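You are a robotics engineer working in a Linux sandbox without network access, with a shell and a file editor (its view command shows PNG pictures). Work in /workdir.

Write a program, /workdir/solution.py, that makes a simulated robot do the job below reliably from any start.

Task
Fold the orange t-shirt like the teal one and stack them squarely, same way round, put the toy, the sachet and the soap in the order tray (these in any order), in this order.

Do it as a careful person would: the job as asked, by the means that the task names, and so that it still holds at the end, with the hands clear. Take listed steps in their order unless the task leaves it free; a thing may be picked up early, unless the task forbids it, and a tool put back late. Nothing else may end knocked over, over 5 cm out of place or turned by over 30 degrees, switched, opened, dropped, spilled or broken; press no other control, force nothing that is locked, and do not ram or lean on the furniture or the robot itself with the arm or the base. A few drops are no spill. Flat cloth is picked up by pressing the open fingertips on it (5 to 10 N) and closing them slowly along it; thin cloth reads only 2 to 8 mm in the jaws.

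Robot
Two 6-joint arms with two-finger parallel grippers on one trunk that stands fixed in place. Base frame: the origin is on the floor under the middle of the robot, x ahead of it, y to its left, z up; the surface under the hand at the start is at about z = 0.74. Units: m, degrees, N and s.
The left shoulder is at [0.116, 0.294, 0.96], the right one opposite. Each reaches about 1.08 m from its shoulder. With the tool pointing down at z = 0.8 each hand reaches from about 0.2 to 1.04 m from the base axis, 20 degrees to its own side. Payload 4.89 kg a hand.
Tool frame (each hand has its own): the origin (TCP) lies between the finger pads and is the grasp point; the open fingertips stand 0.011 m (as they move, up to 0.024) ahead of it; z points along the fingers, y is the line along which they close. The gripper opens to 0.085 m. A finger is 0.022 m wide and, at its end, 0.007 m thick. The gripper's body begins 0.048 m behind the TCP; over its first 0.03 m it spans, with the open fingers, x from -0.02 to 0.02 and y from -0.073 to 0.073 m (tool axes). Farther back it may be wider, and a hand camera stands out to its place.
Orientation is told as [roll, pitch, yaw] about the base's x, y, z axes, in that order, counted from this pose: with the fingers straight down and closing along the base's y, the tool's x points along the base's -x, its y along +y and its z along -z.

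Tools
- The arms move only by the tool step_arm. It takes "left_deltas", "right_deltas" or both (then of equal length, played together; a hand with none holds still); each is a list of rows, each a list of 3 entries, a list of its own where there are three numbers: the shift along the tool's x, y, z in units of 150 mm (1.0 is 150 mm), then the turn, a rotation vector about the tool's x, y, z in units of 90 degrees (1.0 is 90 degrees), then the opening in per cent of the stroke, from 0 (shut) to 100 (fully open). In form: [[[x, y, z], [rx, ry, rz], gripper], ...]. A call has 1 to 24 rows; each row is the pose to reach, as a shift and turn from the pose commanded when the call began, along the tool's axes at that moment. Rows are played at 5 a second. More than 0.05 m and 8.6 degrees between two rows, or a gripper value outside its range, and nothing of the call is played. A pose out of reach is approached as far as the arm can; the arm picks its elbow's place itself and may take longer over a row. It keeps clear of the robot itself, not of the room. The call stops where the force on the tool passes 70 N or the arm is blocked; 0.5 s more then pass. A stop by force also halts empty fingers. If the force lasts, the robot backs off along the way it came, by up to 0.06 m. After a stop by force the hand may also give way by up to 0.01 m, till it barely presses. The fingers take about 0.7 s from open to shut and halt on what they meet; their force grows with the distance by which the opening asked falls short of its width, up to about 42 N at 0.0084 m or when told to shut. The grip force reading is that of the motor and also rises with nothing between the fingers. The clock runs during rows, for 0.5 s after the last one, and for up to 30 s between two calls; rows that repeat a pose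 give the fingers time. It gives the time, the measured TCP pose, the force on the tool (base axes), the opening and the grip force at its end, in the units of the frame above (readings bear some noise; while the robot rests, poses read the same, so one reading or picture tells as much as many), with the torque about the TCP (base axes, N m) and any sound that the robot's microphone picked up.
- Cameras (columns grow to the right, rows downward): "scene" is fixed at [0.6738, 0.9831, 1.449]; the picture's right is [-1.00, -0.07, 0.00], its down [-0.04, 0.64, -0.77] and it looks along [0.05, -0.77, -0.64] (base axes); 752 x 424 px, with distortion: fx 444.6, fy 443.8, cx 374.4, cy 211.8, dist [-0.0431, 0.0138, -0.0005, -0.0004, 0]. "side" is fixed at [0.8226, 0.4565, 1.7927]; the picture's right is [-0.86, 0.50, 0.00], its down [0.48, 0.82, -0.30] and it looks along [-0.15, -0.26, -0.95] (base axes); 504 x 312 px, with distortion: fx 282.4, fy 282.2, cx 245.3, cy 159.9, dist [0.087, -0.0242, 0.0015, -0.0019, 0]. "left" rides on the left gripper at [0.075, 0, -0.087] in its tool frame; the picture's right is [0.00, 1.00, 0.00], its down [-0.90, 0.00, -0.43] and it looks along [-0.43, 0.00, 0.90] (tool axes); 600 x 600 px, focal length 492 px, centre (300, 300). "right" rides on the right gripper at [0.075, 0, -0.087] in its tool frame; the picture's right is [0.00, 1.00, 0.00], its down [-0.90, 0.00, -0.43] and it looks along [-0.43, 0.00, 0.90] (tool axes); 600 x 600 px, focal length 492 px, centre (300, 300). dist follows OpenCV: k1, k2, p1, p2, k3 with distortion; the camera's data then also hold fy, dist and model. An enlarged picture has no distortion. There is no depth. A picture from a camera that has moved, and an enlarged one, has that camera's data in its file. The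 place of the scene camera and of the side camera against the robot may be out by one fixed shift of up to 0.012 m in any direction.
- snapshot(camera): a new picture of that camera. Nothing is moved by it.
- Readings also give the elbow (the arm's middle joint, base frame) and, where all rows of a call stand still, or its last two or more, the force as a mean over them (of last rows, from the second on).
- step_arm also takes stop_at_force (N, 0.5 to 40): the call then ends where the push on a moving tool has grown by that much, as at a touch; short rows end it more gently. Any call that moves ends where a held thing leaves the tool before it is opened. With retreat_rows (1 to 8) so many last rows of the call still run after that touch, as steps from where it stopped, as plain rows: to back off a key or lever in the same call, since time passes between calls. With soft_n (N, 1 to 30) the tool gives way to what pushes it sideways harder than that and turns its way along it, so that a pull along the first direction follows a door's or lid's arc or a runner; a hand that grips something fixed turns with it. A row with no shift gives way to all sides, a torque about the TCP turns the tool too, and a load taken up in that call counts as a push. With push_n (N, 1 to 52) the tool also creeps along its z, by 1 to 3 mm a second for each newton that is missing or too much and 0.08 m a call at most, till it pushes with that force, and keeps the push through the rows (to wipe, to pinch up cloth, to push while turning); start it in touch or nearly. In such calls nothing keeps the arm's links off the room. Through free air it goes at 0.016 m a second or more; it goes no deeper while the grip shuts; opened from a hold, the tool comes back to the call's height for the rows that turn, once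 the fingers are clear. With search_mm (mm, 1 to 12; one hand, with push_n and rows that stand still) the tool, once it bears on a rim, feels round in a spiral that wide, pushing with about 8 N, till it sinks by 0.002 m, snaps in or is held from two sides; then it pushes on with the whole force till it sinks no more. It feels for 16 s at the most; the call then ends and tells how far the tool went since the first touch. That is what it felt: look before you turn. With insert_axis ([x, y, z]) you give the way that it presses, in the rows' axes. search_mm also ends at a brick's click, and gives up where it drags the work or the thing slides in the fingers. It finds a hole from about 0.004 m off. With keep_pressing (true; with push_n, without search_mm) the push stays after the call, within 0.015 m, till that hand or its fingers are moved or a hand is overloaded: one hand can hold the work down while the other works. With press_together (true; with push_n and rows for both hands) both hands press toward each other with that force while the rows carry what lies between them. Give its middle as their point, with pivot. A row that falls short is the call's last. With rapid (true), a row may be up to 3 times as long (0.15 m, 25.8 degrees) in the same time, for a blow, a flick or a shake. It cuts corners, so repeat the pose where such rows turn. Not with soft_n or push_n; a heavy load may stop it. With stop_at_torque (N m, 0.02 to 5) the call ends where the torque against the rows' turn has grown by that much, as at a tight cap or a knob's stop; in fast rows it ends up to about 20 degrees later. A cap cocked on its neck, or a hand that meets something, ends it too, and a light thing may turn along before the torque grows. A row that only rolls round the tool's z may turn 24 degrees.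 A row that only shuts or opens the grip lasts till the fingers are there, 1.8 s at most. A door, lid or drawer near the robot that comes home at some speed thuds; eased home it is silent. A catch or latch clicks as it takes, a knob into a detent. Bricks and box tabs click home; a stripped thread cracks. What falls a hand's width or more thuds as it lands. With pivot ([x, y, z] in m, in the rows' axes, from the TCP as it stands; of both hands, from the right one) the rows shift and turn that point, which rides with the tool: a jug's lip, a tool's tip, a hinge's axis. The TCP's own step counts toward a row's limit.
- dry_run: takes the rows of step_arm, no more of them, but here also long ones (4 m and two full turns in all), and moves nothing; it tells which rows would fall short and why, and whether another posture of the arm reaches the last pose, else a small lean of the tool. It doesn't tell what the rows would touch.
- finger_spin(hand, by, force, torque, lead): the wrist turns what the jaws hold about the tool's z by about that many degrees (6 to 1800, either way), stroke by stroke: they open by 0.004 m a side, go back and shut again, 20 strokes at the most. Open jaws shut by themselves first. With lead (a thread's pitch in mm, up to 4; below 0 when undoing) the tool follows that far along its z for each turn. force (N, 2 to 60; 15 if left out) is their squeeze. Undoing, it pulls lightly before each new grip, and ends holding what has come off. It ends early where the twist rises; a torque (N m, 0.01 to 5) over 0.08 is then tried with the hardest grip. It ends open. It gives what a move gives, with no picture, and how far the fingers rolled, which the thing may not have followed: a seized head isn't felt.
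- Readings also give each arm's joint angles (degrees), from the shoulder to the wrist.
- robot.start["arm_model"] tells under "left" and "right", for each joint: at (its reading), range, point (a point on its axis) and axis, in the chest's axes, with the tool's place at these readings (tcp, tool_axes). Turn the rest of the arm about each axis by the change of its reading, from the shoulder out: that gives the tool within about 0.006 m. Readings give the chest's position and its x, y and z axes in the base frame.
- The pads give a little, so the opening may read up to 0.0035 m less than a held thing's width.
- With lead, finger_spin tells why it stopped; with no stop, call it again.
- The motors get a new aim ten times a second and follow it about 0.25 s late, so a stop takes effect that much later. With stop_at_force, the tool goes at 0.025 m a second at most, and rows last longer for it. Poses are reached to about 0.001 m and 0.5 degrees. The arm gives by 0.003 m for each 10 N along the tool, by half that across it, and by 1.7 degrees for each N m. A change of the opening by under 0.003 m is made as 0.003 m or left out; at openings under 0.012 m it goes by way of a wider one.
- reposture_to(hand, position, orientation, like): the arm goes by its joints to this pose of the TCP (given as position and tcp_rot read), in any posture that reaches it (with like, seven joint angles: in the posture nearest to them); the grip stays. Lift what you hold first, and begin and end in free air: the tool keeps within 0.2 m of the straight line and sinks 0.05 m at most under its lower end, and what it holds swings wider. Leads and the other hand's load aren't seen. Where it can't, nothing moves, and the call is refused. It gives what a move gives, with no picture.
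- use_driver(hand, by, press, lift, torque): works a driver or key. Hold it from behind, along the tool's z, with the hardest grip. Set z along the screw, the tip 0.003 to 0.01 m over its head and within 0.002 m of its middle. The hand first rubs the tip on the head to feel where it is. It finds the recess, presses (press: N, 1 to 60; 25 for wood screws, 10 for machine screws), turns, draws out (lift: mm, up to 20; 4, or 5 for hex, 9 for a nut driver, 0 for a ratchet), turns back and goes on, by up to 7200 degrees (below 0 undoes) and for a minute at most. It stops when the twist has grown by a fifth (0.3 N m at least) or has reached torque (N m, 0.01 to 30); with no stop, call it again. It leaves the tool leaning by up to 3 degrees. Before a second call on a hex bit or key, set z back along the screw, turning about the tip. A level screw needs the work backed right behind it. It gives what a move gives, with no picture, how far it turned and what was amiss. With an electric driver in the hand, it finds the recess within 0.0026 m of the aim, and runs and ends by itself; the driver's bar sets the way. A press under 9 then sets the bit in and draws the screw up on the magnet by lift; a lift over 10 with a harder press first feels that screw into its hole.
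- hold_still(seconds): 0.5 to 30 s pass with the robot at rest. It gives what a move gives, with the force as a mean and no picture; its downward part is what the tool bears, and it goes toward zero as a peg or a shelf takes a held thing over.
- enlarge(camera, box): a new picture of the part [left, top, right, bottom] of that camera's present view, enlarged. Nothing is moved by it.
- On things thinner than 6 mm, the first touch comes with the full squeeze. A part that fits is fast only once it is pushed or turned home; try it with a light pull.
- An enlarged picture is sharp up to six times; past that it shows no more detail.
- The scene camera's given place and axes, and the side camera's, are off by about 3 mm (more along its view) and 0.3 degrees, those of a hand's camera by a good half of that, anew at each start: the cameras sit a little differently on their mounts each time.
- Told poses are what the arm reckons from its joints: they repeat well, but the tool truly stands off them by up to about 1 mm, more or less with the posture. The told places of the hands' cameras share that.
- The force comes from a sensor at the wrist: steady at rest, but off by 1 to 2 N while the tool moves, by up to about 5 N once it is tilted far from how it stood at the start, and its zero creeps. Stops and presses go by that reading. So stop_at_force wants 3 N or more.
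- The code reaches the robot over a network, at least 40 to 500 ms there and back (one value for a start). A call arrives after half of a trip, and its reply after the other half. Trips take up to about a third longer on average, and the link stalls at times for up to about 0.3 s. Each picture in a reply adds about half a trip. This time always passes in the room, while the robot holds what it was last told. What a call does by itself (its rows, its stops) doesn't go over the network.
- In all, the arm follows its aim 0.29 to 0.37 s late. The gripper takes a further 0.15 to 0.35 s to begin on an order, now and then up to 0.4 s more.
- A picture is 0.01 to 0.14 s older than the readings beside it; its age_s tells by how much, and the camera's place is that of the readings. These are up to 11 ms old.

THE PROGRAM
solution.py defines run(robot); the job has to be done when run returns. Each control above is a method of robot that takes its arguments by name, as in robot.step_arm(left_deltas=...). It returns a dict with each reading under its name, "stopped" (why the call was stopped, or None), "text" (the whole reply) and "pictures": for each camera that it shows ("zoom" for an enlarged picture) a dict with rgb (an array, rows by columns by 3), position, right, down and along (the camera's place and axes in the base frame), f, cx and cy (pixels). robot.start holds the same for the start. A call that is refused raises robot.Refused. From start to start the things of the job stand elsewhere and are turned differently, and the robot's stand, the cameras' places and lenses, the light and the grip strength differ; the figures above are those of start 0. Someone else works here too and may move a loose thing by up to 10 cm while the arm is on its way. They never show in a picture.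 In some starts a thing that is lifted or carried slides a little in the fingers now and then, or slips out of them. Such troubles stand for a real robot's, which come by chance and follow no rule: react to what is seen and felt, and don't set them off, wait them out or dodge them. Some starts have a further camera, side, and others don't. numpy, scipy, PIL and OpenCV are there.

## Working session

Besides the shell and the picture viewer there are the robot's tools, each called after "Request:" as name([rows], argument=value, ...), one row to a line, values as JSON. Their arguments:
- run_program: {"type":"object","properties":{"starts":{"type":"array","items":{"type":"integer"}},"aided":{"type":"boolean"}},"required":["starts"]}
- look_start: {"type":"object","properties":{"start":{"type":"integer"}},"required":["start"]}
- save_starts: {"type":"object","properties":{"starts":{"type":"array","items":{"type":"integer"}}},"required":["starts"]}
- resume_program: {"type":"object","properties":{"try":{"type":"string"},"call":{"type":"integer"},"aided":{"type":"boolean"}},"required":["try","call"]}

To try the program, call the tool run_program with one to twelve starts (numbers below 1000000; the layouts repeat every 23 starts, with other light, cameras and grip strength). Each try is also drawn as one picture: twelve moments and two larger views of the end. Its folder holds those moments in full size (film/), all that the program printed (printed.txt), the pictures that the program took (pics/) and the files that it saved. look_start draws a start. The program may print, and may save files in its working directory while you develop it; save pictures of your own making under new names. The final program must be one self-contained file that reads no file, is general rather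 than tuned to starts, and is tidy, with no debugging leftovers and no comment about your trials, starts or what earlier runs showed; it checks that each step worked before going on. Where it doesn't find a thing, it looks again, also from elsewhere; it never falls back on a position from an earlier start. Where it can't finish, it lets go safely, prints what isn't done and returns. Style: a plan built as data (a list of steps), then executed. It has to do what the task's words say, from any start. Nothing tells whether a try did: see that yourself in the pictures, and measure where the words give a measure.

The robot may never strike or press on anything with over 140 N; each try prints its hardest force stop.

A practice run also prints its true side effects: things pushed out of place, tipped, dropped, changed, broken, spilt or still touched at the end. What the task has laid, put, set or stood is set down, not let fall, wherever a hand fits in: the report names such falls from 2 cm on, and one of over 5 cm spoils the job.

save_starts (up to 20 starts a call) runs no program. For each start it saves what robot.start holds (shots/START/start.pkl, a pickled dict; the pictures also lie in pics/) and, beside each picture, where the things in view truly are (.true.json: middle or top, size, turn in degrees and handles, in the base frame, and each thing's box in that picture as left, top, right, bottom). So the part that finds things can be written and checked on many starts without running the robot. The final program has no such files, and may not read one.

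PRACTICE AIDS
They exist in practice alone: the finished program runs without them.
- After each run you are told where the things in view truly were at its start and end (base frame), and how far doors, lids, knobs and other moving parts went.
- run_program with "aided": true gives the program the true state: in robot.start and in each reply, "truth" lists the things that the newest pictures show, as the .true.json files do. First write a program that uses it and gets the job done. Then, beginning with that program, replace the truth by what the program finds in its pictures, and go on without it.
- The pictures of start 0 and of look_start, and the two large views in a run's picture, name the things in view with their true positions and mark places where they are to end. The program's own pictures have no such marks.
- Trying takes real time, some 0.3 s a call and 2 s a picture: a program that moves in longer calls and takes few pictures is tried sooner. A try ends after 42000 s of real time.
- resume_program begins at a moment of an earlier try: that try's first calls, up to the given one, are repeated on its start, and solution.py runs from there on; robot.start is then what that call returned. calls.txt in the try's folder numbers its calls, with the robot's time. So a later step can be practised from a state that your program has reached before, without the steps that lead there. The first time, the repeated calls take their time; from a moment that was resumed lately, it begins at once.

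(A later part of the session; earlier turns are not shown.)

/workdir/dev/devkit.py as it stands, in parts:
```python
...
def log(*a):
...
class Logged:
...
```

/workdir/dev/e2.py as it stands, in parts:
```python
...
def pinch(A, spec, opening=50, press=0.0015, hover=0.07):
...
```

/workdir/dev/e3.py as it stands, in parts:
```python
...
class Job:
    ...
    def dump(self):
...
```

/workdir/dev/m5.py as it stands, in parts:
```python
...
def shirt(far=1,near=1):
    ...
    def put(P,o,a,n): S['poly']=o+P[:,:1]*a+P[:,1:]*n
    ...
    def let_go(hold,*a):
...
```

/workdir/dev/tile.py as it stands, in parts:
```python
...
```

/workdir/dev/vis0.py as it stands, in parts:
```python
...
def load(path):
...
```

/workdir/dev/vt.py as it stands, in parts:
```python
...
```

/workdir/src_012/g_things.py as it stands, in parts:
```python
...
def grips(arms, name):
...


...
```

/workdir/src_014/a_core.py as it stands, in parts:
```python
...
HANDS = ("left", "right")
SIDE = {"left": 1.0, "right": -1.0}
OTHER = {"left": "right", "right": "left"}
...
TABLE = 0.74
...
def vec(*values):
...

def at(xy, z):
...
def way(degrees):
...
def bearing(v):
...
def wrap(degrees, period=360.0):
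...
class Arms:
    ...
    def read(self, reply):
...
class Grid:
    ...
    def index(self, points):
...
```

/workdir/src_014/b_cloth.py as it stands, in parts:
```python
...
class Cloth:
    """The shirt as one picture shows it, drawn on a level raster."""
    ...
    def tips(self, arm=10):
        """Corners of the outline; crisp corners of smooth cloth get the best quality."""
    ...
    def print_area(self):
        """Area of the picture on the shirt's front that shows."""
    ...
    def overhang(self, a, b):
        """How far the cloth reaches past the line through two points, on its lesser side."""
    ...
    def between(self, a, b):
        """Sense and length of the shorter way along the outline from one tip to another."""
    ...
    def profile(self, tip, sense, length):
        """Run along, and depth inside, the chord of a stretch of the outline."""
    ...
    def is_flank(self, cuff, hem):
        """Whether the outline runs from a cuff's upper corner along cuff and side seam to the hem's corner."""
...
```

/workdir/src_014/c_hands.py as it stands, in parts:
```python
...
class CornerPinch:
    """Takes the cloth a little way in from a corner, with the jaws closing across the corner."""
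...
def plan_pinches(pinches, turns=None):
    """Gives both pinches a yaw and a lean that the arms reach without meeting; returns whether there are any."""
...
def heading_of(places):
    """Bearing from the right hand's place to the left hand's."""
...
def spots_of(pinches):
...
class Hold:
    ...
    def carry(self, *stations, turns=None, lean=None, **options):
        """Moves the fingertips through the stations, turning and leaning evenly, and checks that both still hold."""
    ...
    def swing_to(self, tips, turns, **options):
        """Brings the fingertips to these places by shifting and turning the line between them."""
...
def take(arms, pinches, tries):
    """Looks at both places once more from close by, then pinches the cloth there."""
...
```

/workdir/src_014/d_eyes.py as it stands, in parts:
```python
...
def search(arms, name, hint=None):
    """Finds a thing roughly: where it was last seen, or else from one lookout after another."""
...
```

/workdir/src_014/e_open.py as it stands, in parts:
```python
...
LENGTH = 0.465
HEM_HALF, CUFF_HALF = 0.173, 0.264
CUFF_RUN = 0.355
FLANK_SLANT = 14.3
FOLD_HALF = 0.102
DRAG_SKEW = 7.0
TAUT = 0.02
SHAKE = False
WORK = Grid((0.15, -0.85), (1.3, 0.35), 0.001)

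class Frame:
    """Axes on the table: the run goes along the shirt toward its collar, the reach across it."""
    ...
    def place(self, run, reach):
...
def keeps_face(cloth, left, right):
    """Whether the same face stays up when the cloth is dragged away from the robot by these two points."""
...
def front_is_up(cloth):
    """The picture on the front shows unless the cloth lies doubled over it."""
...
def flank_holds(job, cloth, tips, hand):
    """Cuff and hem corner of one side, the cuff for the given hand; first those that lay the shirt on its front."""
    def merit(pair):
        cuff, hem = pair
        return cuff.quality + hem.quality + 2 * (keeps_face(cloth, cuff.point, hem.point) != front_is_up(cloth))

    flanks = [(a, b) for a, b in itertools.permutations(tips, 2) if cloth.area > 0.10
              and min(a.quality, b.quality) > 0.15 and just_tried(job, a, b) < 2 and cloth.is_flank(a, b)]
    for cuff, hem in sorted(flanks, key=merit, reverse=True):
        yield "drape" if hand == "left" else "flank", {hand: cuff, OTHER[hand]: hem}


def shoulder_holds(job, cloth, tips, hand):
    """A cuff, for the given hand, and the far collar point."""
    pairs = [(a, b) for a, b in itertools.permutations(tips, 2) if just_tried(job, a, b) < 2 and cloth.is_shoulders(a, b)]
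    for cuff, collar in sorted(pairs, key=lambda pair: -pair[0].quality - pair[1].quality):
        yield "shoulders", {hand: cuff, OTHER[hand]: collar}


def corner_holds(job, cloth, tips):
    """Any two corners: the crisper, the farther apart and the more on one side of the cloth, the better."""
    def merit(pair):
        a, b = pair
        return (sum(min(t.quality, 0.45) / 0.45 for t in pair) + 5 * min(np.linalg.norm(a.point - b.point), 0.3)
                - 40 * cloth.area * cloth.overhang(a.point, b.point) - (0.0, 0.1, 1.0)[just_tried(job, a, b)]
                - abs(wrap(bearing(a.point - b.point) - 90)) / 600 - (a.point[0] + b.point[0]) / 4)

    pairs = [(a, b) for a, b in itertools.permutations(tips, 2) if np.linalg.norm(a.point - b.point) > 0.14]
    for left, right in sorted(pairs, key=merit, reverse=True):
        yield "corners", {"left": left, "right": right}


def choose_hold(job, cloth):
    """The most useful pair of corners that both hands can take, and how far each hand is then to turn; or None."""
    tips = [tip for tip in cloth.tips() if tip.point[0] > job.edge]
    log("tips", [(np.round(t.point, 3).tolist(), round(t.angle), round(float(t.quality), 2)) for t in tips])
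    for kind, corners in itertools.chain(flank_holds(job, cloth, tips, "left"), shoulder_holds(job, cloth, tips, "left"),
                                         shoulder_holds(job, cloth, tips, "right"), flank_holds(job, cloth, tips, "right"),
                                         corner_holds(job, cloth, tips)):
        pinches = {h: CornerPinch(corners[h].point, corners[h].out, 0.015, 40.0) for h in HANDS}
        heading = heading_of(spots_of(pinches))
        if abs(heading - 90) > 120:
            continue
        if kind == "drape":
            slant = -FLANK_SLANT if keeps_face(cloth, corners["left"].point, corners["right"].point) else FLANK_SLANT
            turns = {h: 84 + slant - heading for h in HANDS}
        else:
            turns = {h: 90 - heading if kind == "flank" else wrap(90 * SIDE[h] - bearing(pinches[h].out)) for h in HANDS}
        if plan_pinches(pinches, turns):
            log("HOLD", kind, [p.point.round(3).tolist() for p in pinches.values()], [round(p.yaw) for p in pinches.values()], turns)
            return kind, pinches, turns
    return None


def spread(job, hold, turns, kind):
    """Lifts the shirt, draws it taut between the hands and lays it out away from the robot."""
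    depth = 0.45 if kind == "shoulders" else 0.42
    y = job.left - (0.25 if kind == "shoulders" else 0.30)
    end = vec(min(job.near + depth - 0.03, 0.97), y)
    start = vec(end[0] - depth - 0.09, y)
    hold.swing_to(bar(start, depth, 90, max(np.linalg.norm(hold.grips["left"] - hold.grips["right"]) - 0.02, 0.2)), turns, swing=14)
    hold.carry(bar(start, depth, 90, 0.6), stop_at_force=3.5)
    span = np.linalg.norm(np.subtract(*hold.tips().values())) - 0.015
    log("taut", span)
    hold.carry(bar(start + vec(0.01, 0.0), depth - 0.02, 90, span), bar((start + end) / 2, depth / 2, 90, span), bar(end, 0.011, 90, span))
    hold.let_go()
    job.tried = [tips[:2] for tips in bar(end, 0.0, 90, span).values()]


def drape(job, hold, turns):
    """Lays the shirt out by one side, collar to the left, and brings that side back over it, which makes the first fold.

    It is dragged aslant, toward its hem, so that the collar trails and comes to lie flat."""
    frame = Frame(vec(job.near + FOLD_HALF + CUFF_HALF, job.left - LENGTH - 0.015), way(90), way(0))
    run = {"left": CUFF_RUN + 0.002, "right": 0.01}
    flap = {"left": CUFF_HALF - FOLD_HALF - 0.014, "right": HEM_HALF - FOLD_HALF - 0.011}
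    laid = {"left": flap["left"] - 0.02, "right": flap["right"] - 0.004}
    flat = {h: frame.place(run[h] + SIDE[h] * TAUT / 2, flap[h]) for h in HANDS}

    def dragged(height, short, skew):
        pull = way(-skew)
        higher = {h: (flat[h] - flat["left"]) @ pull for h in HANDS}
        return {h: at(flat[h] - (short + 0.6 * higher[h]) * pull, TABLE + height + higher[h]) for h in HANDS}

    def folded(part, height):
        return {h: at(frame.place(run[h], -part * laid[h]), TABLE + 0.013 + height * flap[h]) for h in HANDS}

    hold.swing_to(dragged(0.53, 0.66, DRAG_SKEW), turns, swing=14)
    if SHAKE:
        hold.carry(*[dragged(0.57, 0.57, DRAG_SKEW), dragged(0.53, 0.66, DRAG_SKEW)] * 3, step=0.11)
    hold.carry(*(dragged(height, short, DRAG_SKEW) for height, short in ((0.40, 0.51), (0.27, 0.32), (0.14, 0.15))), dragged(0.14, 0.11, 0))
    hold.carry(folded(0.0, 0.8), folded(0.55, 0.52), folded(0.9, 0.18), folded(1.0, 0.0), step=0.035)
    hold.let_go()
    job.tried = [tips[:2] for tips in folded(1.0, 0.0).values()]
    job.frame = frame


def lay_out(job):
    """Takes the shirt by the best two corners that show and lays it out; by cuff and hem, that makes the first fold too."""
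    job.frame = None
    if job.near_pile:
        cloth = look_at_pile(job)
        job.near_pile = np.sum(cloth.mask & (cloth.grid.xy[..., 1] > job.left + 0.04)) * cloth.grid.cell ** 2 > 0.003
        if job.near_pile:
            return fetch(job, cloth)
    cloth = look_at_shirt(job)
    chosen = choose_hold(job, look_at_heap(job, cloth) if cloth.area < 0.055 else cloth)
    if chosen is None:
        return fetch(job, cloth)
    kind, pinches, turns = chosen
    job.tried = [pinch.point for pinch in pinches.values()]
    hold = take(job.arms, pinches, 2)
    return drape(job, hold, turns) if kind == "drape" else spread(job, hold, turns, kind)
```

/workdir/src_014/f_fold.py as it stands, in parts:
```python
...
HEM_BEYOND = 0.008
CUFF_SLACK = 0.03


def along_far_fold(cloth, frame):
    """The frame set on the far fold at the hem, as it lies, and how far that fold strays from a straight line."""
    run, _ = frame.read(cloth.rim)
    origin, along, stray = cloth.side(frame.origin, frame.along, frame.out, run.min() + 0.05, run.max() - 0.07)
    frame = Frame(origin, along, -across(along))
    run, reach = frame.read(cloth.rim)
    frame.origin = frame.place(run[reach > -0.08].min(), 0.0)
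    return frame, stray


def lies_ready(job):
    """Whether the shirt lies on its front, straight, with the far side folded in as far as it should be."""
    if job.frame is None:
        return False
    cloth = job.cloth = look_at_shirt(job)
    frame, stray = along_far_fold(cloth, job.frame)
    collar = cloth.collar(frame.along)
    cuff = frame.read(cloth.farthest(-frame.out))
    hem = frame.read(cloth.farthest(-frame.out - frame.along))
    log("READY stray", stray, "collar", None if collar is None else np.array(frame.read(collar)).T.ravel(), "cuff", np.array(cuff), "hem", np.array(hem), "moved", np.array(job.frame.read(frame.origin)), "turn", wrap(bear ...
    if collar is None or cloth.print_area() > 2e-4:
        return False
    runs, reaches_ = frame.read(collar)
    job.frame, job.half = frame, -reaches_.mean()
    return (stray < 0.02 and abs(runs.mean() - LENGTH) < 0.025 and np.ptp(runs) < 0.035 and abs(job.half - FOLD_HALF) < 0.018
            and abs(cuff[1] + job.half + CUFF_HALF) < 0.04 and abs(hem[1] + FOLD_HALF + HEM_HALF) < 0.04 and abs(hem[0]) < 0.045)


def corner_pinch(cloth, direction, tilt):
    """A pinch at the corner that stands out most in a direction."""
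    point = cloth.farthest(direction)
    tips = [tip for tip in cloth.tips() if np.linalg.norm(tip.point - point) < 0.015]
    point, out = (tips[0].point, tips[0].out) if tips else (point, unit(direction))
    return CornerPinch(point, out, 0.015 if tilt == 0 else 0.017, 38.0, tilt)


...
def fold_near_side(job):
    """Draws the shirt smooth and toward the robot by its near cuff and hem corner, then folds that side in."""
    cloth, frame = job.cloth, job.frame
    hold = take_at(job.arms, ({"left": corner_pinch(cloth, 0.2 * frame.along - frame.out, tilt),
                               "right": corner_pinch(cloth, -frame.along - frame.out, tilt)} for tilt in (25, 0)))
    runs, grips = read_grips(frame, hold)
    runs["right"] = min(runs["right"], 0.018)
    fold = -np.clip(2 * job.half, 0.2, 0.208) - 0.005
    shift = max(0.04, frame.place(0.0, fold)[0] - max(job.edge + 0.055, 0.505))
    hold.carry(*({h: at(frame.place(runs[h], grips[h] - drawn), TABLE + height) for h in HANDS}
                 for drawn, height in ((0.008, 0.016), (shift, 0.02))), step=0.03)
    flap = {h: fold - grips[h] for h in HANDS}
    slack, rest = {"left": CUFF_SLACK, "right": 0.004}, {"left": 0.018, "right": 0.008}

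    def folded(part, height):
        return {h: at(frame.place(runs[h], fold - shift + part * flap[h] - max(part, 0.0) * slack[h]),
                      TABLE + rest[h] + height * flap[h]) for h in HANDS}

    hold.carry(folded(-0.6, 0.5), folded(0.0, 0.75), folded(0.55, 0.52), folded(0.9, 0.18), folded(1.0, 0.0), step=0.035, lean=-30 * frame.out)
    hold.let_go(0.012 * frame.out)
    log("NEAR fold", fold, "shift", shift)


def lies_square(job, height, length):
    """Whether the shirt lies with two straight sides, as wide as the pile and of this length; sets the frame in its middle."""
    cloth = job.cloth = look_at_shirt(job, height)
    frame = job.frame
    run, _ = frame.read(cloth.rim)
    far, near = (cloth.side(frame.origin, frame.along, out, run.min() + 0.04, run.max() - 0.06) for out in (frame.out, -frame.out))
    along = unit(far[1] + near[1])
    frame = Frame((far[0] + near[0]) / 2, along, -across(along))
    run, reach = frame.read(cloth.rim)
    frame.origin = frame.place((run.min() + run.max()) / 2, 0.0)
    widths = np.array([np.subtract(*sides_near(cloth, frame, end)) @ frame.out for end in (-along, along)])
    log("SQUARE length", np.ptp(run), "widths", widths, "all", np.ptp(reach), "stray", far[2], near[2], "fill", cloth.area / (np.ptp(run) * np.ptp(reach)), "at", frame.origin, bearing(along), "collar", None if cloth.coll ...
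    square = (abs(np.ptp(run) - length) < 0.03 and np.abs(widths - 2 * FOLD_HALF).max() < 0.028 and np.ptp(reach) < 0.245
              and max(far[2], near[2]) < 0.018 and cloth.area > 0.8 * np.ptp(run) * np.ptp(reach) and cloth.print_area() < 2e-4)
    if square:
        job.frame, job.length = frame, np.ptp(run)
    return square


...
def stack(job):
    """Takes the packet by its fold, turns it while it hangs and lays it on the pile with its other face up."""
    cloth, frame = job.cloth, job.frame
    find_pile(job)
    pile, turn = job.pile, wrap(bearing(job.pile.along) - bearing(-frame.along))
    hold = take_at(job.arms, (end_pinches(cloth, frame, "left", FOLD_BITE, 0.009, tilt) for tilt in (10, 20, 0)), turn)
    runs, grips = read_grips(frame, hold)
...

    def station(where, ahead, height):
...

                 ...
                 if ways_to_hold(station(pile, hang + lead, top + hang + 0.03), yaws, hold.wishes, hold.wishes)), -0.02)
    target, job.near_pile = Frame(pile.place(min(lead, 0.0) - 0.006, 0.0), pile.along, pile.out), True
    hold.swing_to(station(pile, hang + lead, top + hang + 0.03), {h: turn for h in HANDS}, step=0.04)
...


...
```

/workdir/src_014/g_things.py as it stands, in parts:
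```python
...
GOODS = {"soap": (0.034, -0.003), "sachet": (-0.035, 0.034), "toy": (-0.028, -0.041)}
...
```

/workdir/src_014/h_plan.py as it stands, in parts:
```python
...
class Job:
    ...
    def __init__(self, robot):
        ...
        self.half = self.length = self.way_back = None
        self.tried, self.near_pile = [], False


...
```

View /workdir/dev/t.png

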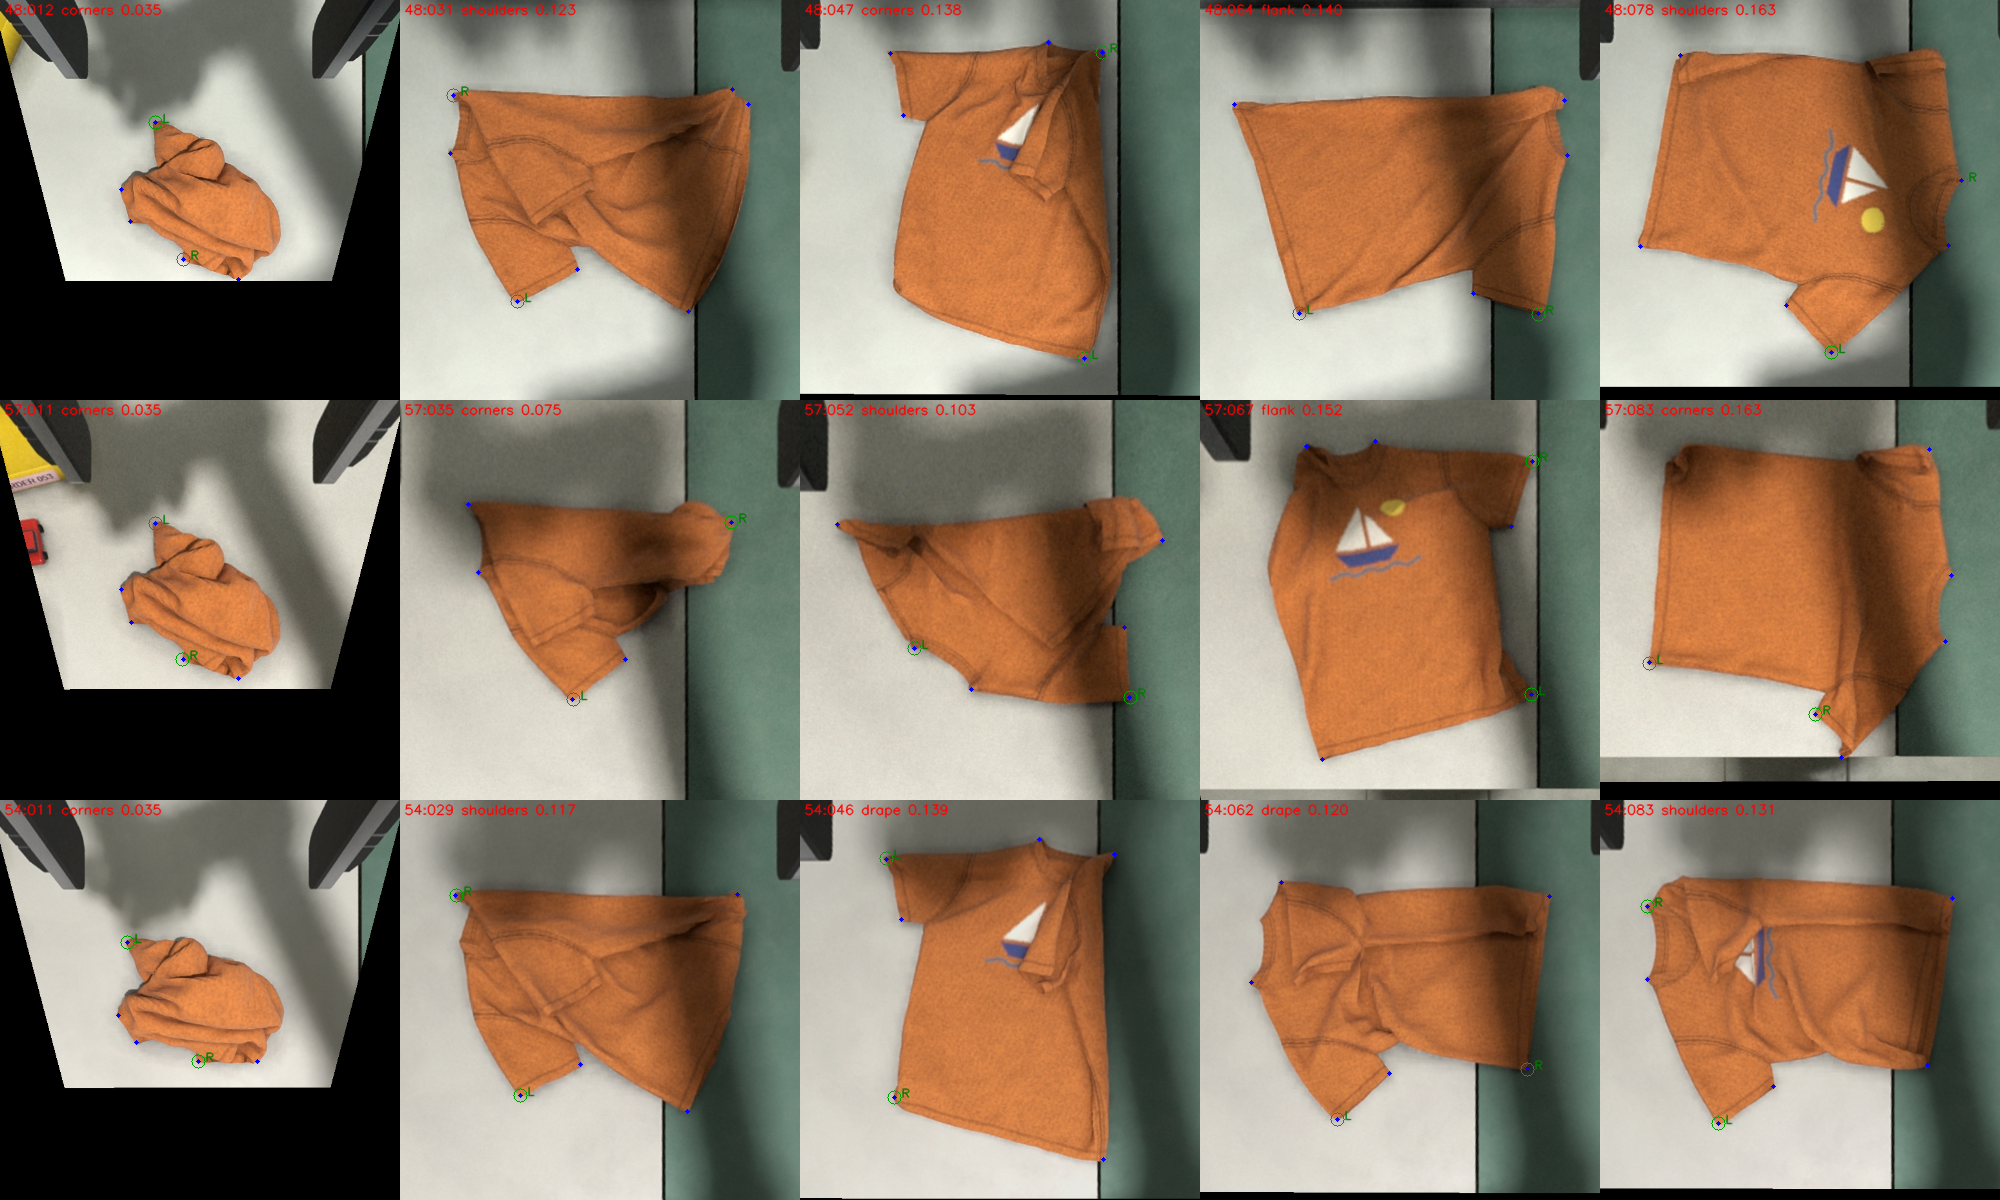

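```bash
cd /workdir && cat > dev/t8.py <<'EOF'
# flank candidates against the truth, on all stored top views
exec(open('/workdir/dev/vt.py').read())
def flank2(self, cuff, hem):
    span = np.linalg.norm(hem.point - cuff.point)
    sense, length = self.between(cuff, hem)
    if not 0.24 < span < 0.41 or length > 1.45 * span or self.overhang(cuff.point, hem.point) > 0.03:
        return False
    run, depth = self.profile(cuff, sense, length)
    sleeve, armpit, body = (run > 0.03) & (run < 0.075), (run > 0.06) & (run < 0.17), run > span - 0.06
    notch = depth[armpit].max()
    return (max(depth[sleeve].min() + 0.02, depth[body].max() + 0.012, depth.max() - 0.004, 0.035) < notch < 0.12
            and depth[run > 0.17].min() > -0.012)
rows=[]
for d in sorted(glob.glob('/workdir/runs/01[234]_start*')):
    cnt=0; truth=None; want=[]
    for l in open(d+'/log.txt'):
        if re.match(r'\[\d+\] snapshot right',l): cnt+=1
        if l.startswith('   TRUTH'): truth=eval(re.search(r'\[\[.*?\]\]',l).group(0))
        if l.startswith('HOLD'): want.append((cnt,l.split()[1],truth))
    fs=sorted(glob.glob(d+'/pics/*_right.png'))
    for n,kind,T in want[1:]:
        c=Cloth(load(fs[n]),WORK,0.743)
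        if c.area<0.09: continue
        T=np.array(T)[:,:2]; tips=c.tips()
        for a,b in itertools.permutations(tips,2):
            o,nw=c.is_flank(a,b),flank2(c,a,b)
            if o or nw:
                e=min(max(np.linalg.norm(a.point-T[i]),np.linalg.norm(b.point-T[j])) for i,j in ((2,1),(3,0)))
                rows.append((d.split('/')[-1],fs[n].split('/')[-1][:3],kind,bool(o),bool(nw),round(float(np.linalg.norm(a.point-b.point)),3),round(float(a.quality),2),round(float(b.quality),2),round(float(e),3),round(c.area,3)))
pickle.dump(rows,open('/tmp/fl.pkl','wb'))
print('old',sum(r[3] for r in rows),'false',sum(r[3] and r[8]>0.035 for r in rows))
for r in rows:
    if r[3]!=r[4] or r[8]>0.035 or min(r[6],r[7])<=0.15: print(r)
EOF
time python3 dev/t8.py
```

```text
old 162 false 22
('012_start10', '025', 'shoulders', False, True, 0.242, 0.83, 0.81, 0.302, np.float64(0.121))
('012_start10', '025', 'shoulders', False, True, 0.242, 0.81, 0.83, 0.1, np.float64(0.121))
('013_start23', '107', 'flank', True, True, 0.351, 0.86, 0.82, 0.36, np.float64(0.107))
('013_start23', '107', 'flank', False, True, 0.351, 0.82, 0.86, 0.027, np.float64(0.107))
('013_start23', '123', 'drape', True, True, 0.302, 0.6, 0.93, 0.313, np.float64(0.159))
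('013_start23', '138', 'shoulders', False, True, 0.288, 0.96, 0.95, 0.051, np.float64(0.111))
('013_start23', '138', 'shoulders', False, True, 0.288, 0.95, 0.96, 0.314, np.float64(0.111))
('013_start23', '197', 'shoulders', False, True, 0.275, 0.4, 0.48, 0.023, np.float64(0.11))
('013_start23', '197', 'shoulders', False, True, 0.275, 0.48, 0.4, 0.281, np.float64(0.11))
('013_start23', '253', 'shoulders', False, True, 0.256, 0.47, 0.93, 0.261, np.float64(0.116))
('013_start23', '253', 'shoulders', False, True, 0.256, 0.93, 0.47, 0.072, np.float64(0.116))
('013_start24', '065', 'drape', True, True, 0.312, 0.61, 0.9, 0.327, np.float64(0.126))
('013_start25', '028', 'shoulders', False, True, 0.247, 0.79, 0.78, 0.318, np.float64(0.126))
('013_start25', '028', 'shoulders', False, True, 0.247, 0.78, 0.79, 0.109, np.float64(0.126))
('013_start25', '090', 'drape', True, True, 0.301, 0.57, 0.55, 0.06, np.float64(0.144))
('013_start25', '150', 'shoulders', True, True, 0.379, 0.13, 0.7, 0.052, np.float64(0.157))
('013_start25', '193', 'shoulders', True, True, 0.359, 0.5, 0.11, 0.047, np.float64(0.15))
('013_start25', '259', 'drape', True, True, 0.385, 0.93, 0.15, 0.056, np.float64(0.139))
('013_start26', '162', 'corners', True, True, 0.33, 0.82, 0.69, 0.348, np.float64(0.126))
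('013_start26', '162', 'corners', True, True, 0.33, 0.69, 0.82, 0.04, np.float64(0.126))
('013_start26', '188', 'corners', True, True, 0.313, 0.98, 0.7, 0.051, np.float64(0.12))
('013_start26', '262', 'shoulders', False, True, 0.343, 0.94, 0.86, 0.025, np.float64(0.115))
('013_start27', '064', 'shoulders', False, True, 0.257, 0.79, 0.48, 0.02, np.float64(0.141))
('013_start27', '064', 'shoulders', False, True, 0.257, 0.48, 0.79, 0.274, np.float64(0.141))
('013_start28', '031', 'shoulders', False, True, 0.248, 0.57, 0.8, 0.092, np.float64(0.124))
('013_start28', '048', 'drape', True, True, 0.336, 0.69, 0.2, 0.04, np.float64(0.141))
('013_start28', '065', 'corners', False, True, 0.272, 0.71, 0.11, 0.03, np.float64(0.102))
('013_start28', '143', 'shoulders', False, True, 0.293, 0.76, 0.86, 0.299, np.float64(0.112))
('013_start28', '143', 'shoulders', False, True, 0.293, 0.86, 0.76, 0.039, np.float64(0.112))
('013_start29', '045', 'drape', True, True, 0.319, 0.73, 0.75, 0.325, np.float64(0.124))
('013_start29', '083', 'drape', True, True, 0.332, 0.92, 0.93, 0.051, np.float64(0.122))
('013_start29', '115', 'flank', True, True, 0.376, 0.73, 0.46, 0.039, np.float64(0.115))
('013_start29', '180', 'drape', True, True, 0.399, 0.71, 0.78, 0.045, np.float64(0.155))
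('013_start29', '248', 'shoulders', False, True, 0.279, 0.98, 0.57, 0.071, np.float64(0.104))
('013_start29', '248', 'shoulders', False, True, 0.279, 0.57, 0.98, 0.286, np.float64(0.104))
('013_start31', '122', 'corners', False, True, 0.256, 0.85, 0.9, 0.284, np.float64(0.124))
('013_start31', '122', 'corners', False, True, 0.256, 0.9, 0.85, 0.043, np.float64(0.124))
('013_start31', '135', 'shoulders', True, True, 0.382, 0.77, 0.8, 0.054, np.float64(0.143))
('013_start31', '148', 'flank', True, True, 0.375, 0.88, 0.09, 0.017, np.float64(0.146))
('013_start31', '163', 'corners', False, True, 0.263, 0.8, 0.84, 0.281, np.float64(0.154))
('013_start31', '163', 'corners', False, True, 0.263, 0.84, 0.8, 0.027, np.float64(0.154))
('013_start31', '175', 'corners', True, True, 0.393, 0.31, 0.54, 0.042, np.float64(0.141))
('013_start31', '229', 'shoulders', False, True, 0.296, 0.58, 0.83, 0.01, np.float64(0.131))
('013_start31', '240', 'drape', True, True, 0.359, 0.22, 0.74, 0.043, np.float64(0.13))
('013_start31', '286', 'drape', True, True, 0.306, 0.84, 0.31, 0.064, np.float64(0.119))
('013_start34', '049', 'corners', False, True, 0.295, 0.86, 0.78, 0.025, np.float64(0.131))
('013_start34', '113', 'shoulders', False, True, 0.296, 0.86, 0.88, 0.302, np.float64(0.118))
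('013_start34', '113', 'shoulders', False, True, 0.296, 0.88, 0.86, 0.074, np.float64(0.118))
('014_start46', '086', 'drape', True, True, 0.309, 0.69, 0.92, 0.321, np.float64(0.132))
('014_start47', '083', 'drape', True, True, 0.348, 0.84, 0.96, 0.361, np.float64(0.126))
('014_start48', '031', 'shoulders', False, True, 0.265, 0.15, 0.74, 0.318, np.float64(0.123))
('014_start48', '031', 'shoulders', False, True, 0.265, 0.74, 0.15, 0.092, np.float64(0.123))
('014_start54', '029', 'shoulders', False, True, 0.26, 0.76, 0.77, 0.099, np.float64(0.117))
('014_start54', '083', 'shoulders', True, True, 0.335, 0.91, 0.08, 0.009, np.float64(0.131))
('014_start55', '067', 'drape', True, True, 0.332, 0.16, 0.87, 0.336, np.float64(0.129))
('014_start57', '052', 'shoulders', False, True, 0.249, 0.81, 0.73, 0.082, np.float64(0.103))
('014_start57', '052', 'shoulders', False, True, 0.249, 0.73, 0.81, 0.259, np.float64(0.103))
real	2m30.360s
user	2m12.533s
sys	0m19.716s
```

```bash
cd /workdir && python3 - <<'EOF'
import re
p='src/e_open.py'; s=open(p).read()
def rep(a,b,cnt=1):
    global s
    assert s.count(a)>=1, a
    s=s.replace(a,b) if cnt==0 else s.replace(a,b,cnt)
rep('''DRAG_SKEW = 7.0
TAUT = 0.02
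SHAKE = False
''','''DRAG_SKEW = 9.0
''')
rep('''    def merit(pair):
        cuff, hem = pair
        return cuff.quality + hem.quality + 2 * (keeps_face(cloth, cuff.point, hem.point) != front_is_up(cloth))
''','''    def merit(pair):
        cuff, hem = pair
        return cuff.quality + hem.quality + 2 * (keeps_face(cloth, cuff.point, hem.point) != front_is_up(cloth))
''')
rep('''        yield "drape" if hand == "left" else "flank", {hand: cuff, OTHER[hand]: hem}
''','''        yield "flank", hand, {hand: cuff, OTHER[hand]: hem}
''')
rep('''        yield "shoulders", {hand: cuff, OTHER[hand]: collar}''','''        yield "shoulders", hand, {hand: cuff, OTHER[hand]: collar}''')
rep('''        yield "corners", {"left": left, "right": right}''','''        yield "corners", None, {"left": left, "right": right}''')
a=s.index('def choose_hold'); b=s.index('def spread')
s=s[:a]+'''def choose_hold(job, cloth):
    """The most useful pair of corners that both hands can take, as pinches, and the way to lay the shirt out by them; or None."""
    tips = [tip for tip in cloth.tips() if tip.point[0] > job.edge]
    log("tips", [(np.round(t.point, 3).tolist(), round(t.angle), round(float(t.quality), 2)) for t in tips])
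    for kind, cuff_hand, corners in itertools.chain(
            flank_holds(job, cloth, tips, "left"), shoulder_holds(job, cloth, tips, "left"), shoulder_holds(job, cloth, tips, "right"),
            flank_holds(job, cloth, tips, "right"), corner_holds(job, cloth, tips)):
        pinches = {h: CornerPinch(corners[h].point, corners[h].out, 0.015, 40.0) for h in HANDS}
        heading = heading_of(spots_of(pinches))
        if abs(heading - 90) > 120:
            continue
        if kind == "flank":
            slant = -FLANK_SLANT if keeps_face(cloth, corners["left"].point, corners["right"].point) else FLANK_SLANT
            turns = {h: 90 + SIDE[cuff_hand] * (slant - 6) - heading for h in HANDS}
            lay = partial(drape, turns=turns, cuff_hand=cuff_hand)
        else:
            turns = {h: wrap(90 * SIDE[h] - bearing(pinches[h].out)) for h in HANDS}
            lay = partial(spread, turns=turns, kind=kind)
        if plan_pinches(pinches, turns):
            log("HOLD", kind + str(cuff_hand)[0], [p.point.round(3).tolist() for p in pinches.values()], [round(p.yaw) for p in pinches.values()], turns)
            return pinches, lay
    return None


'''+s[b:]
a=s.index('def drape'); b=s.index('def lay_out')
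s=s[:a]+'''def drape(job, hold, turns, cuff_hand):
    """Lays the shirt out by one side and brings that side back over it; with the collar to the left, that is the first fold.

    It is dragged aslant, toward its hem, so that the collar trails and comes to lie flat."""
    hem_hand, along = OTHER[cuff_hand], way(90 * SIDE[cuff_hand])
    frame = Frame(vec(job.near + FOLD_HALF + CUFF_HALF, job.left - 0.015 - LENGTH / 2) - LENGTH / 2 * along, along, way(0))
    run = {cuff_hand: CUFF_RUN + 0.002, hem_hand: 0.01}
    flap = {cuff_hand: CUFF_HALF - FOLD_HALF - 0.014, hem_hand: HEM_HALF - FOLD_HALF - 0.011}
    laid = {cuff_hand: flap[cuff_hand] - 0.016, hem_hand: flap[hem_hand] - 0.002}
    flat = {h: frame.place(run[h], flap[h]) + vec(0.0, 0.005 * SIDE[h]) for h in HANDS}

    def dragged(height, short, skew=DRAG_SKEW):
        pull = way(-skew * SIDE[cuff_hand])
        higher = {h: (flat[h] - flat[cuff_hand]) @ pull for h in HANDS}
        return {h: at(flat[h] - (short + 0.6 * higher[h]) * pull, TABLE + height + higher[h]) for h in HANDS}

    def folded(part, height):
        return {h: at(frame.place(run[h], -part * laid[h]), TABLE + 0.013 + height * flap[h]) for h in HANDS}

    hold.swing_to(dragged(0.53, 0.66), turns, swing=14)
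    hold.carry(dragged(0.40, 0.51), dragged(0.27, 0.32), dragged(0.14, 0.15), dragged(0.14, 0.11, 0.0))
    hold.carry(folded(0.0, 0.8), folded(0.55, 0.52), folded(0.9, 0.18), folded(1.0, 0.0), step=0.035)
    hold.let_go()
    job.tried = [tips[:2] for tips in folded(1.0, 0.0).values()]
    if cuff_hand == "left":
        job.frame, job.leeway = frame, job.leeway + 0.06


'''+s[b:]
rep('''    kind, pinches, turns = chosen
    job.tried = [pinch.point for pinch in pinches.values()]
    hold = take(job.arms, pinches, 2)
    return drape(job, hold, turns) if kind == "drape" else spread(job, hold, turns, kind)''','''    pinches, lay = chosen
    job.tried = [pinch.point for pinch in pinches.values()]
    return lay(job, take(job.arms, pinches, 2))''')
open(p,'w').write(s)

p='src/f_fold.py'; s=open(p).read()
rep('CUFF_SLACK = 0.03','CUFF_SLACK = 0.02')
a=s.index('    runs, reaches_ = frame.read(collar)'); b=s.index('def corner_pinch')
s=s[:a]+'''    runs, reaches_ = frame.read(collar)
    job.frame, job.half = Frame(frame.place((runs.mean() - LENGTH) / 2, 0.0), frame.along, frame.out), -reaches_.mean()
    return within(job, (stray, 0.018), (runs.mean() - LENGTH - 0.02, 0.021), (np.ptp(runs), 0.033), (job.half - FOLD_HALF - 0.004, 0.018),
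                  (cuff[1] + job.half + CUFF_HALF, 0.035), (hem[1] + FOLD_HALF + HEM_HALF, 0.038), (hem[0] - 0.01, 0.04))


'''+s[b:]
rep('''def along_far_fold(''','''def within(job, *measures):
    """Whether every deviation is inside its limit; the limits widen a little with each new try at the folds."""
    return all(abs(deviation) < limit * job.leeway for deviation, limit in measures)


def along_far_fold(''')
rep('''    runs["right"] = min(runs["right"], 0.018)
''','''    runs = {"left": np.clip(runs["left"], CUFF_RUN - 0.015, CUFF_RUN + 0.01), "right": min(runs["right"], 0.014)}
    grips["right"] = min(grips["right"], -job.half - HEM_HALF + 0.024)
''')
rep('''    square = (abs(np.ptp(run) - length) < 0.03 and np.abs(widths - 2 * FOLD_HALF).max() < 0.028 and np.ptp(reach) < 0.245
              and max(far[2], near[2]) < 0.018 and cloth.area > 0.8 * np.ptp(run) * np.ptp(reach) and cloth.print_area() < 2e-4)
''','''    square = cloth.print_area() < 2e-4 and within(
        job, (np.ptp(run) - length, 0.028), (np.abs(widths - 2 * FOLD_HALF).max(), 0.027), (np.ptp(reach) - 2 * FOLD_HALF, 0.039),
        (max(far[2], near[2]), 0.017), (1 - cloth.area / (np.ptp(run) * np.ptp(reach)), 0.19))
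''')
open(p,'w').write(s)
p='src/h_plan.py'; s=open(p).read()
rep('self.tried, self.near_pile = [], False','self.tried, self.near_pile, self.leeway = [], False, 1.0')
open(p,'w').write(s)
EOF
cat dev/e8.py; cat dev/m5.py; grep -h -E "^(SQUARE|STACKED|NEAR)" runs/013_start*/log.txt runs/012_start*/log.txt | cut -c1-220
```

```text
DRAG_SKEW = (12.0, 18.0, 24.0, 30.0)[START % 4]
CUFF_SLACK = (0.03, 0.02, 0.012)[START % 3]
_run = run
def run(robot):
    log('VARIANT', DRAG_SKEW, CUFF_SLACK)
    if 'mock' in os.getcwd(): GOODS.clear()
    try: _run(Logged(robot))
    except Exception:
        log(traceback.format_exc()); print('EXC')
# whole pipeline on a kinematic mock with drawn pictures; args: start[:dx:dy]
import sys; sys.path.insert(0,'/workdir/dev')
from mock import *
import cv2,re
def camera(m,h):
    a=m.a[h]; n=lambda v:np.array(v)/np.linalg.norm(v)
    return dict(position=m.p[h]+a@np.array([0.075,0,-0.087]),right=a@np.array([0,1.,0]),down=a@n([-.9,0,-.43]),along=a@n([-.43,0,.9]),f=492.,cx=300.,cy=300.,rgb=np.full((600,600,3),170,np.uint8))
def draw(ns,p,poly,z,col):
    poly=np.vstack([np.linspace(a,b,8,endpoint=False) for a,b in zip(poly,np.roll(poly,-1,0))])
    u,v,d=ns['project'](p,np.c_[poly,np.full(len(poly),z)]); k=d>0.02
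    if k.sum()>2: cv2.fillPoly(p['rgb'],[np.clip(np.c_[u,v][k]*8,-1e5,1e5).astype(np.int32)],col,cv2.LINE_AA,3)
half=[(0.445,0),(0.451,0.035),(0.465,0.056),(0.415,0.17),(0.36,0.264),(0.267,0.218),(0.28,0.178),(0,0.173)]
def shirt(far=1,near=1):
    def side(f): return half if f else half[:3]+[(0.445,0.102),(0,0.102)]
    return np.array(side(far)+[(t,-l) for t,l in side(near)[:0:-1]])
def main(arg):
    a=arg.split(':'); st=int(a[0])
    ns=setup(st); S=dict(poly=None,stage='heap')
    way,across,vec=ns['way'],ns['across'],ns['vec']
    def wrapf(name,after):
        f=ns[name]
        def g(*a,**k):
            r=f(*a,**k); after(*a); return r
        ns[name]=g
    def put(P,o,a,n): S['poly']=o+P[:,:1]*a+P[:,1:]*n
    def after_spread(J,hold,turns,kind):
        L,R=J.tried; m.taut=0.32
        if kind=='corners':
            a=way(90); S['stage']='r1'
            P=np.array(half[:3]+[(0,0.056)]+[(t,-l) for t,l in half[:0:-1]]); put(P,L-0.465*a-0.056*way(0),a,way(0))
        else:
            a=way(18); n=way(108); put(shirt(1,0),L-0.35*a-0.25*n,a,n); S['stage']='r2'
    wrapf('spread',after_spread)
    def after_drape(J,hold,turns): f=J.frame; S['f']=(f.origin-0.102*f.out,f.along,f.out); put(shirt(0,1),*S['f']); S['stage']='d'
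    wrapf('drape',after_drape)
    lg=ns['Hold'].let_go
    def let_go(hold,*a):
        o,al,n=S.get('f',(0,0,0)); T=hold.tips(); lg(hold,*a)
        if S['stage']=='d':
            S['f']=(o+((T['right'][:2]-o)@n+0.045)*n,al,n); put(shirt(0,0),*S['f']); S['stage']='strip'
        elif S['stage']=='strip':
            P=np.array([(0.232,-.102),(0.232,.102),(.465,.102),(.465,-.102)]); put(P,*S['f']); S['stage']='packet'
        elif S['stage']=='packet': S['stage']='stacked'
    ns['Hold'].let_go=let_go
    def pic(m,cam):
        if cam=='scene': return camera(m,'left')
        p=camera(m,cam); th={t['name']:t for t in m.start['truth']}
        def rect(t,l,w,yaw):
            c=np.array(t.get('centre',t.get('top'))[:2]) if len(a)==1 else np.array(a[1:3],float); e=way(yaw)*l/2; b=across(way(yaw))*w/2; return np.array([c+e+b,c+e-b,c-e-b,c-e+b])
        t=th['folded teal t-shirt']; draw(ns,p,rect(t,.23,.205,t['yaw']+90),0.771,(40,130,130))
        if S['poly'] is None:
            c=np.array(th['orange t-shirt']['centre'][:2]); 
            if len(a)>1: c[0]+=float(a[1])-t.get('centre',t.get('top'))[0]
            S['poly']=c+np.array([(0.1,0.1),(0.05,-0.02),(-0.02,-0.1),(-0.1,-0.05),(-0.05,0.08)])
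        if S['stage']=='stacked': draw(ns,p,rect(t,.24,.21,t['yaw']+90),0.795,(200,100,40)); draw(ns,p,rect(t,.06,.06,t['yaw']+90),0.795,(230,230,230)); return p
        draw(ns,p,S['poly'],0.743,(200,100,40))
        if S['stage'] in('r1','r2'): c=S['poly'].mean(0); draw(ns,p,c+0.02*np.array([(1,1),(1,-1),(-1,-1),(-1,1)]),0.743,(230,230,230))
        return p
    m=Mock(st,pic,ns); ns['run'](m)
    L=[l for l in open('log.txt') if not l.startswith(('DRY','   TR'))]
    if len(sys.argv)==2: print(''.join(l[:230].rstrip()+'\n' for l in L if 'snapshot' not in l))
    else:
        for l in L:
            if l.startswith(('STEP',)): print('S'+l.split()[1],end='; ')
            if l.startswith('pinch') and os.environ.get('P'): print(l[l.find('yaw'):].strip().replace('lean ','').replace('yaw ',''),end='; ')
            if 'REACH' in l or 'GAP' in l: print('\n  ',l[:12],l[l.rfind("['"):].strip()[:120])
            if l.startswith(('TROUBLE','HOLD','CHECK')) or 'Error' in l or 'File' in l: print(re.sub(r'\[\[.*','',l.strip())[:70],end='; ')
        print('\n==',arg,round(m.t))
for st in sys.argv[1:]: main(st)
NEAR fold -0.205 shift 0.146
SQUARE length 0.476 widths [0.21  0.191] all 0.211 stray 0.002 0.009 fill 0.857 at [ 0.734 -0.144] 86.372 collar [ 0.237  0.057  0.238 -0.054]
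SQUARE length 0.238 widths [0.209 0.207] all 0.212 stray 0.003 0.004 fill 0.85 at [ 0.738 -0.008] 89.466 collar [ 0.119  0.056  0.094 -0.087]
STACKED run -0.131 0.115 reach -0.107 0.113 size [0.245 0.22 ] fill 0.877 teal 0.001 print 75.98 542.6
NEAR fold -0.205 shift 0.122
SQUARE length 0.491 widths [0.19  0.186] all 0.194 stray 0.005 0.003 fill 0.909 at [ 0.591 -0.145] 95.147 collar [ 0.229  0.052  0.245 -0.058]
SQUARE length 0.241 widths [0.206 0.194] all 0.207 stray 0.003 0.003 fill 0.884 at [ 0.576 -0.014] 94.379 collar [ 0.103  0.054  0.12  -0.053]
STACKED run -0.127 0.124 reach -0.116 0.103 size [0.251 0.219] fill 0.865 teal 0.0 print 76.96 542.6
NEAR fold -0.205 shift 0.137
SQUARE length 0.49 widths [0.205 0.185] all 0.206 stray 0.005 0.003 fill 0.883 at [ 0.609 -0.12 ] 88.617 collar [ 0.227  0.052  0.245 -0.043]
SQUARE length 0.489 widths [0.204 0.184] all 0.206 stray 0.004 0.006 fill 0.868 at [ 0.611 -0.129] 88.14 collar [ 0.229  0.053  0.245 -0.044]
SQUARE length 0.494 widths [0.206 0.187] all 0.207 stray 0.003 0.006 fill 0.868 at [ 0.612 -0.128] 88.145 collar [ 0.231  0.053  0.247 -0.045]
SQUARE length 0.245 widths [0.208 0.209] all 0.21 stray 0.002 0.004 fill 0.907 at [0.611 0.007] 90.826 collar [ 0.107  0.098  0.122 -0.036]
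STACKED run -0.127 0.13 reach -0.115 0.121 size [0.257 0.236] fill 0.829 teal 0.0 print 78.42 426.1
NEAR fold -0.205 shift 0.143
SQUARE length 0.483 widths [0.204 0.198] all 0.207 stray 0.004 0.003 fill 0.917 at [ 0.61  -0.133] 88.544 collar [ 0.237  0.051  0.241 -0.053]
SQUARE length 0.479 widths [0.204 0.195] all 0.206 stray 0.004 0.004 fill 0.914 at [ 0.61  -0.135] 88.372 collar [ 0.234  0.051  0.239 -0.05 ]
SQUARE length 0.483 widths [0.208 0.197] all 0.209 stray 0.005 0.004 fill 0.911 at [ 0.611 -0.135] 88.341 collar [ 0.237  0.049  0.241 -0.053]
SQUARE length 0.236 widths [0.209 0.213] all 0.213 stray 0.001 0.002 fill 0.936 at [ 0.617 -0.009] 92.841 collar [ 0.115  0.036  0.118 -0.094]
STACKED run -0.132 0.117 reach -0.111 0.117 size [0.249 0.228] fill 0.892 teal 0.0 print 80.84 542.6
NEAR fold -0.205 shift 0.145
SQUARE length 0.493 widths [0.203 0.207] all 0.207 stray 0.002 0.004 fill 0.9 at [ 0.643 -0.118] 87.691 collar [ 0.237  0.068  0.246 -0.04 ]
SQUARE length 0.246 widths [0.211 0.205] all 0.212 stray 0.002 0.003 fill 0.877 at [0.646 0.015] 86.313 collar [ 0.123  0.042  0.113 -0.042]
STACKED run -0.13 0.122 reach -0.11 0.124 size [0.252 0.235] fill 0.875 teal 0.0 print 74.31 542.6
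STACKED run -0.12 0.118 reach -0.17 0.096 size 0.238 0.265 area 0.043
STACKED run -0.155 0.113 reach -0.115 0.1 size 0.268 0.215 area 0.044
STACKED run -0.151 0.113 reach -0.115 0.099 size 0.264 0.214 area 0.042
STACKED run -0.095 0.144 reach -0.088 0.121 size 0.239 0.209 area 0.038
STACKED run -0.123 0.134 reach -0.102 0.104 size 0.257 0.206 area 0.047
STACKED run -0.118 0.131 reach -0.106 0.108 size 0.249 0.214 area 0.045
```

```bash
cd /workdir && sed -i 's/min(lead, 0.0) - 0.006/min(lead, 0.0) - 0.003/' src/f_fold.py && python3 - <<'EOF'
s=open('/workdir/dev/m5.py').read()
s=s.replace("r=f(*a,**k); after(*a); return r","r=f(*a,**k); after(*a,**k); return r")
s=s.replace("def after_drape(J,hold,turns): f=J.frame; S['f']=(f.origin-0.102*f.out,f.along,f.out); put(shirt(0,1),*S['f']); S['stage']='d'",
"""def after_drape(J,hold,turns,cuff_hand):
        if cuff_hand=='right':
            put(shirt(0,1),vec(J.near+0.264,J.left-0.015),way(-90),way(0)); S['stage']='r2'; return
        f=J.frame; S['f']=(f.origin-0.102*f.out,f.along,f.out); put(shirt(0,1),*S['f']); S['stage']='d'""")
s=s.replace("""        if kind=='corners':
""","""        if kind=='corners' and os.environ.get('MIRROR'):
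            S['stage']='r1'; put(shirt(0,1),vec(J.near+0.264,J.left-0.015),way(-90),way(0)); S['poly'][3:5]+=0; ns['shoulder_holds_']=ns['shoulder_holds']; ns['shoulder_holds']=lambda *a:iter(()); S['m']=1
        elif kind=='corners':
""")
s=s.replace("        if cuff_hand=='right':\n","        if cuff_hand=='right':\n            ns['shoulder_holds']=ns['shoulder_holds_']\n")
open('/workdir/dev/m5.py','w').write(s)
EOF
cat > dev/e10.py <<'EOF'
_run = run; _plan = build_plan
def build_plan():
    p = _plan(); p[1] = p[1]._replace(tries=11); return p
def run(robot):
    if 'mock' in os.getcwd(): GOODS.clear()
    try: _run(Logged(robot))
    except Exception:
        log(traceback.format_exc()); print('EXC')
EOF
dev/build.sh dev/e10.py && python3 dev/m5.py 0 1 2 3 && MIRROR=1 python3 dev/m5.py 0 1 2 3
```

```text
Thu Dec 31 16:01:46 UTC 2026
all done
S0; S1; HOLD cornersN ; S1; HOLD flankl ; S2; S3; S4; 
== 0 103
all done
S0; S1; HOLD cornersN ; S1; HOLD flankl ; S2; S3; S4; 
== 1 103
all done
S0; S1; HOLD cornersN ; S1; HOLD flankl ; S2; S3; S4; 
   [65] 4r t=99 ['REACH left row 0 0.186 0.131 -64','REACH left row 1 0.170 0.133 -62']

== 2 105
all done
S0; S1; HOLD cornersN ; S1; HOLD flankl ; S2; S3; S4; 
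== 3 102
all done
S0; S1; HOLD cornersN ; S1; HOLD flankr ; S1; HOLD shouldersl ; S1; HOLD flankl ; S2; S3; S4; 
== 0 143
all done
S0; S1; HOLD cornersN ; S1; HOLD flankr ; S1; HOLD shouldersl ; S1; HOLD flankl ; S2; S3; S4; 
== 1 143
all done
S0; S1; HOLD cornersN ; S1; HOLD flankr ; S1; HOLD shouldersl ; S1; HOLD flankl ; S2; S3; S4; 
   [87] 4r t=13 ['REACH left row 0 0.186 0.131 -64','REACH left row 1 0.170 0.133 -62']

== 2 145
all done
S0; S1; HOLD cornersN ; S1; HOLD flankr ; S1; HOLD shouldersl ; S1; HOLD flankl ; S2; S3; S4; 
== 3 142
```

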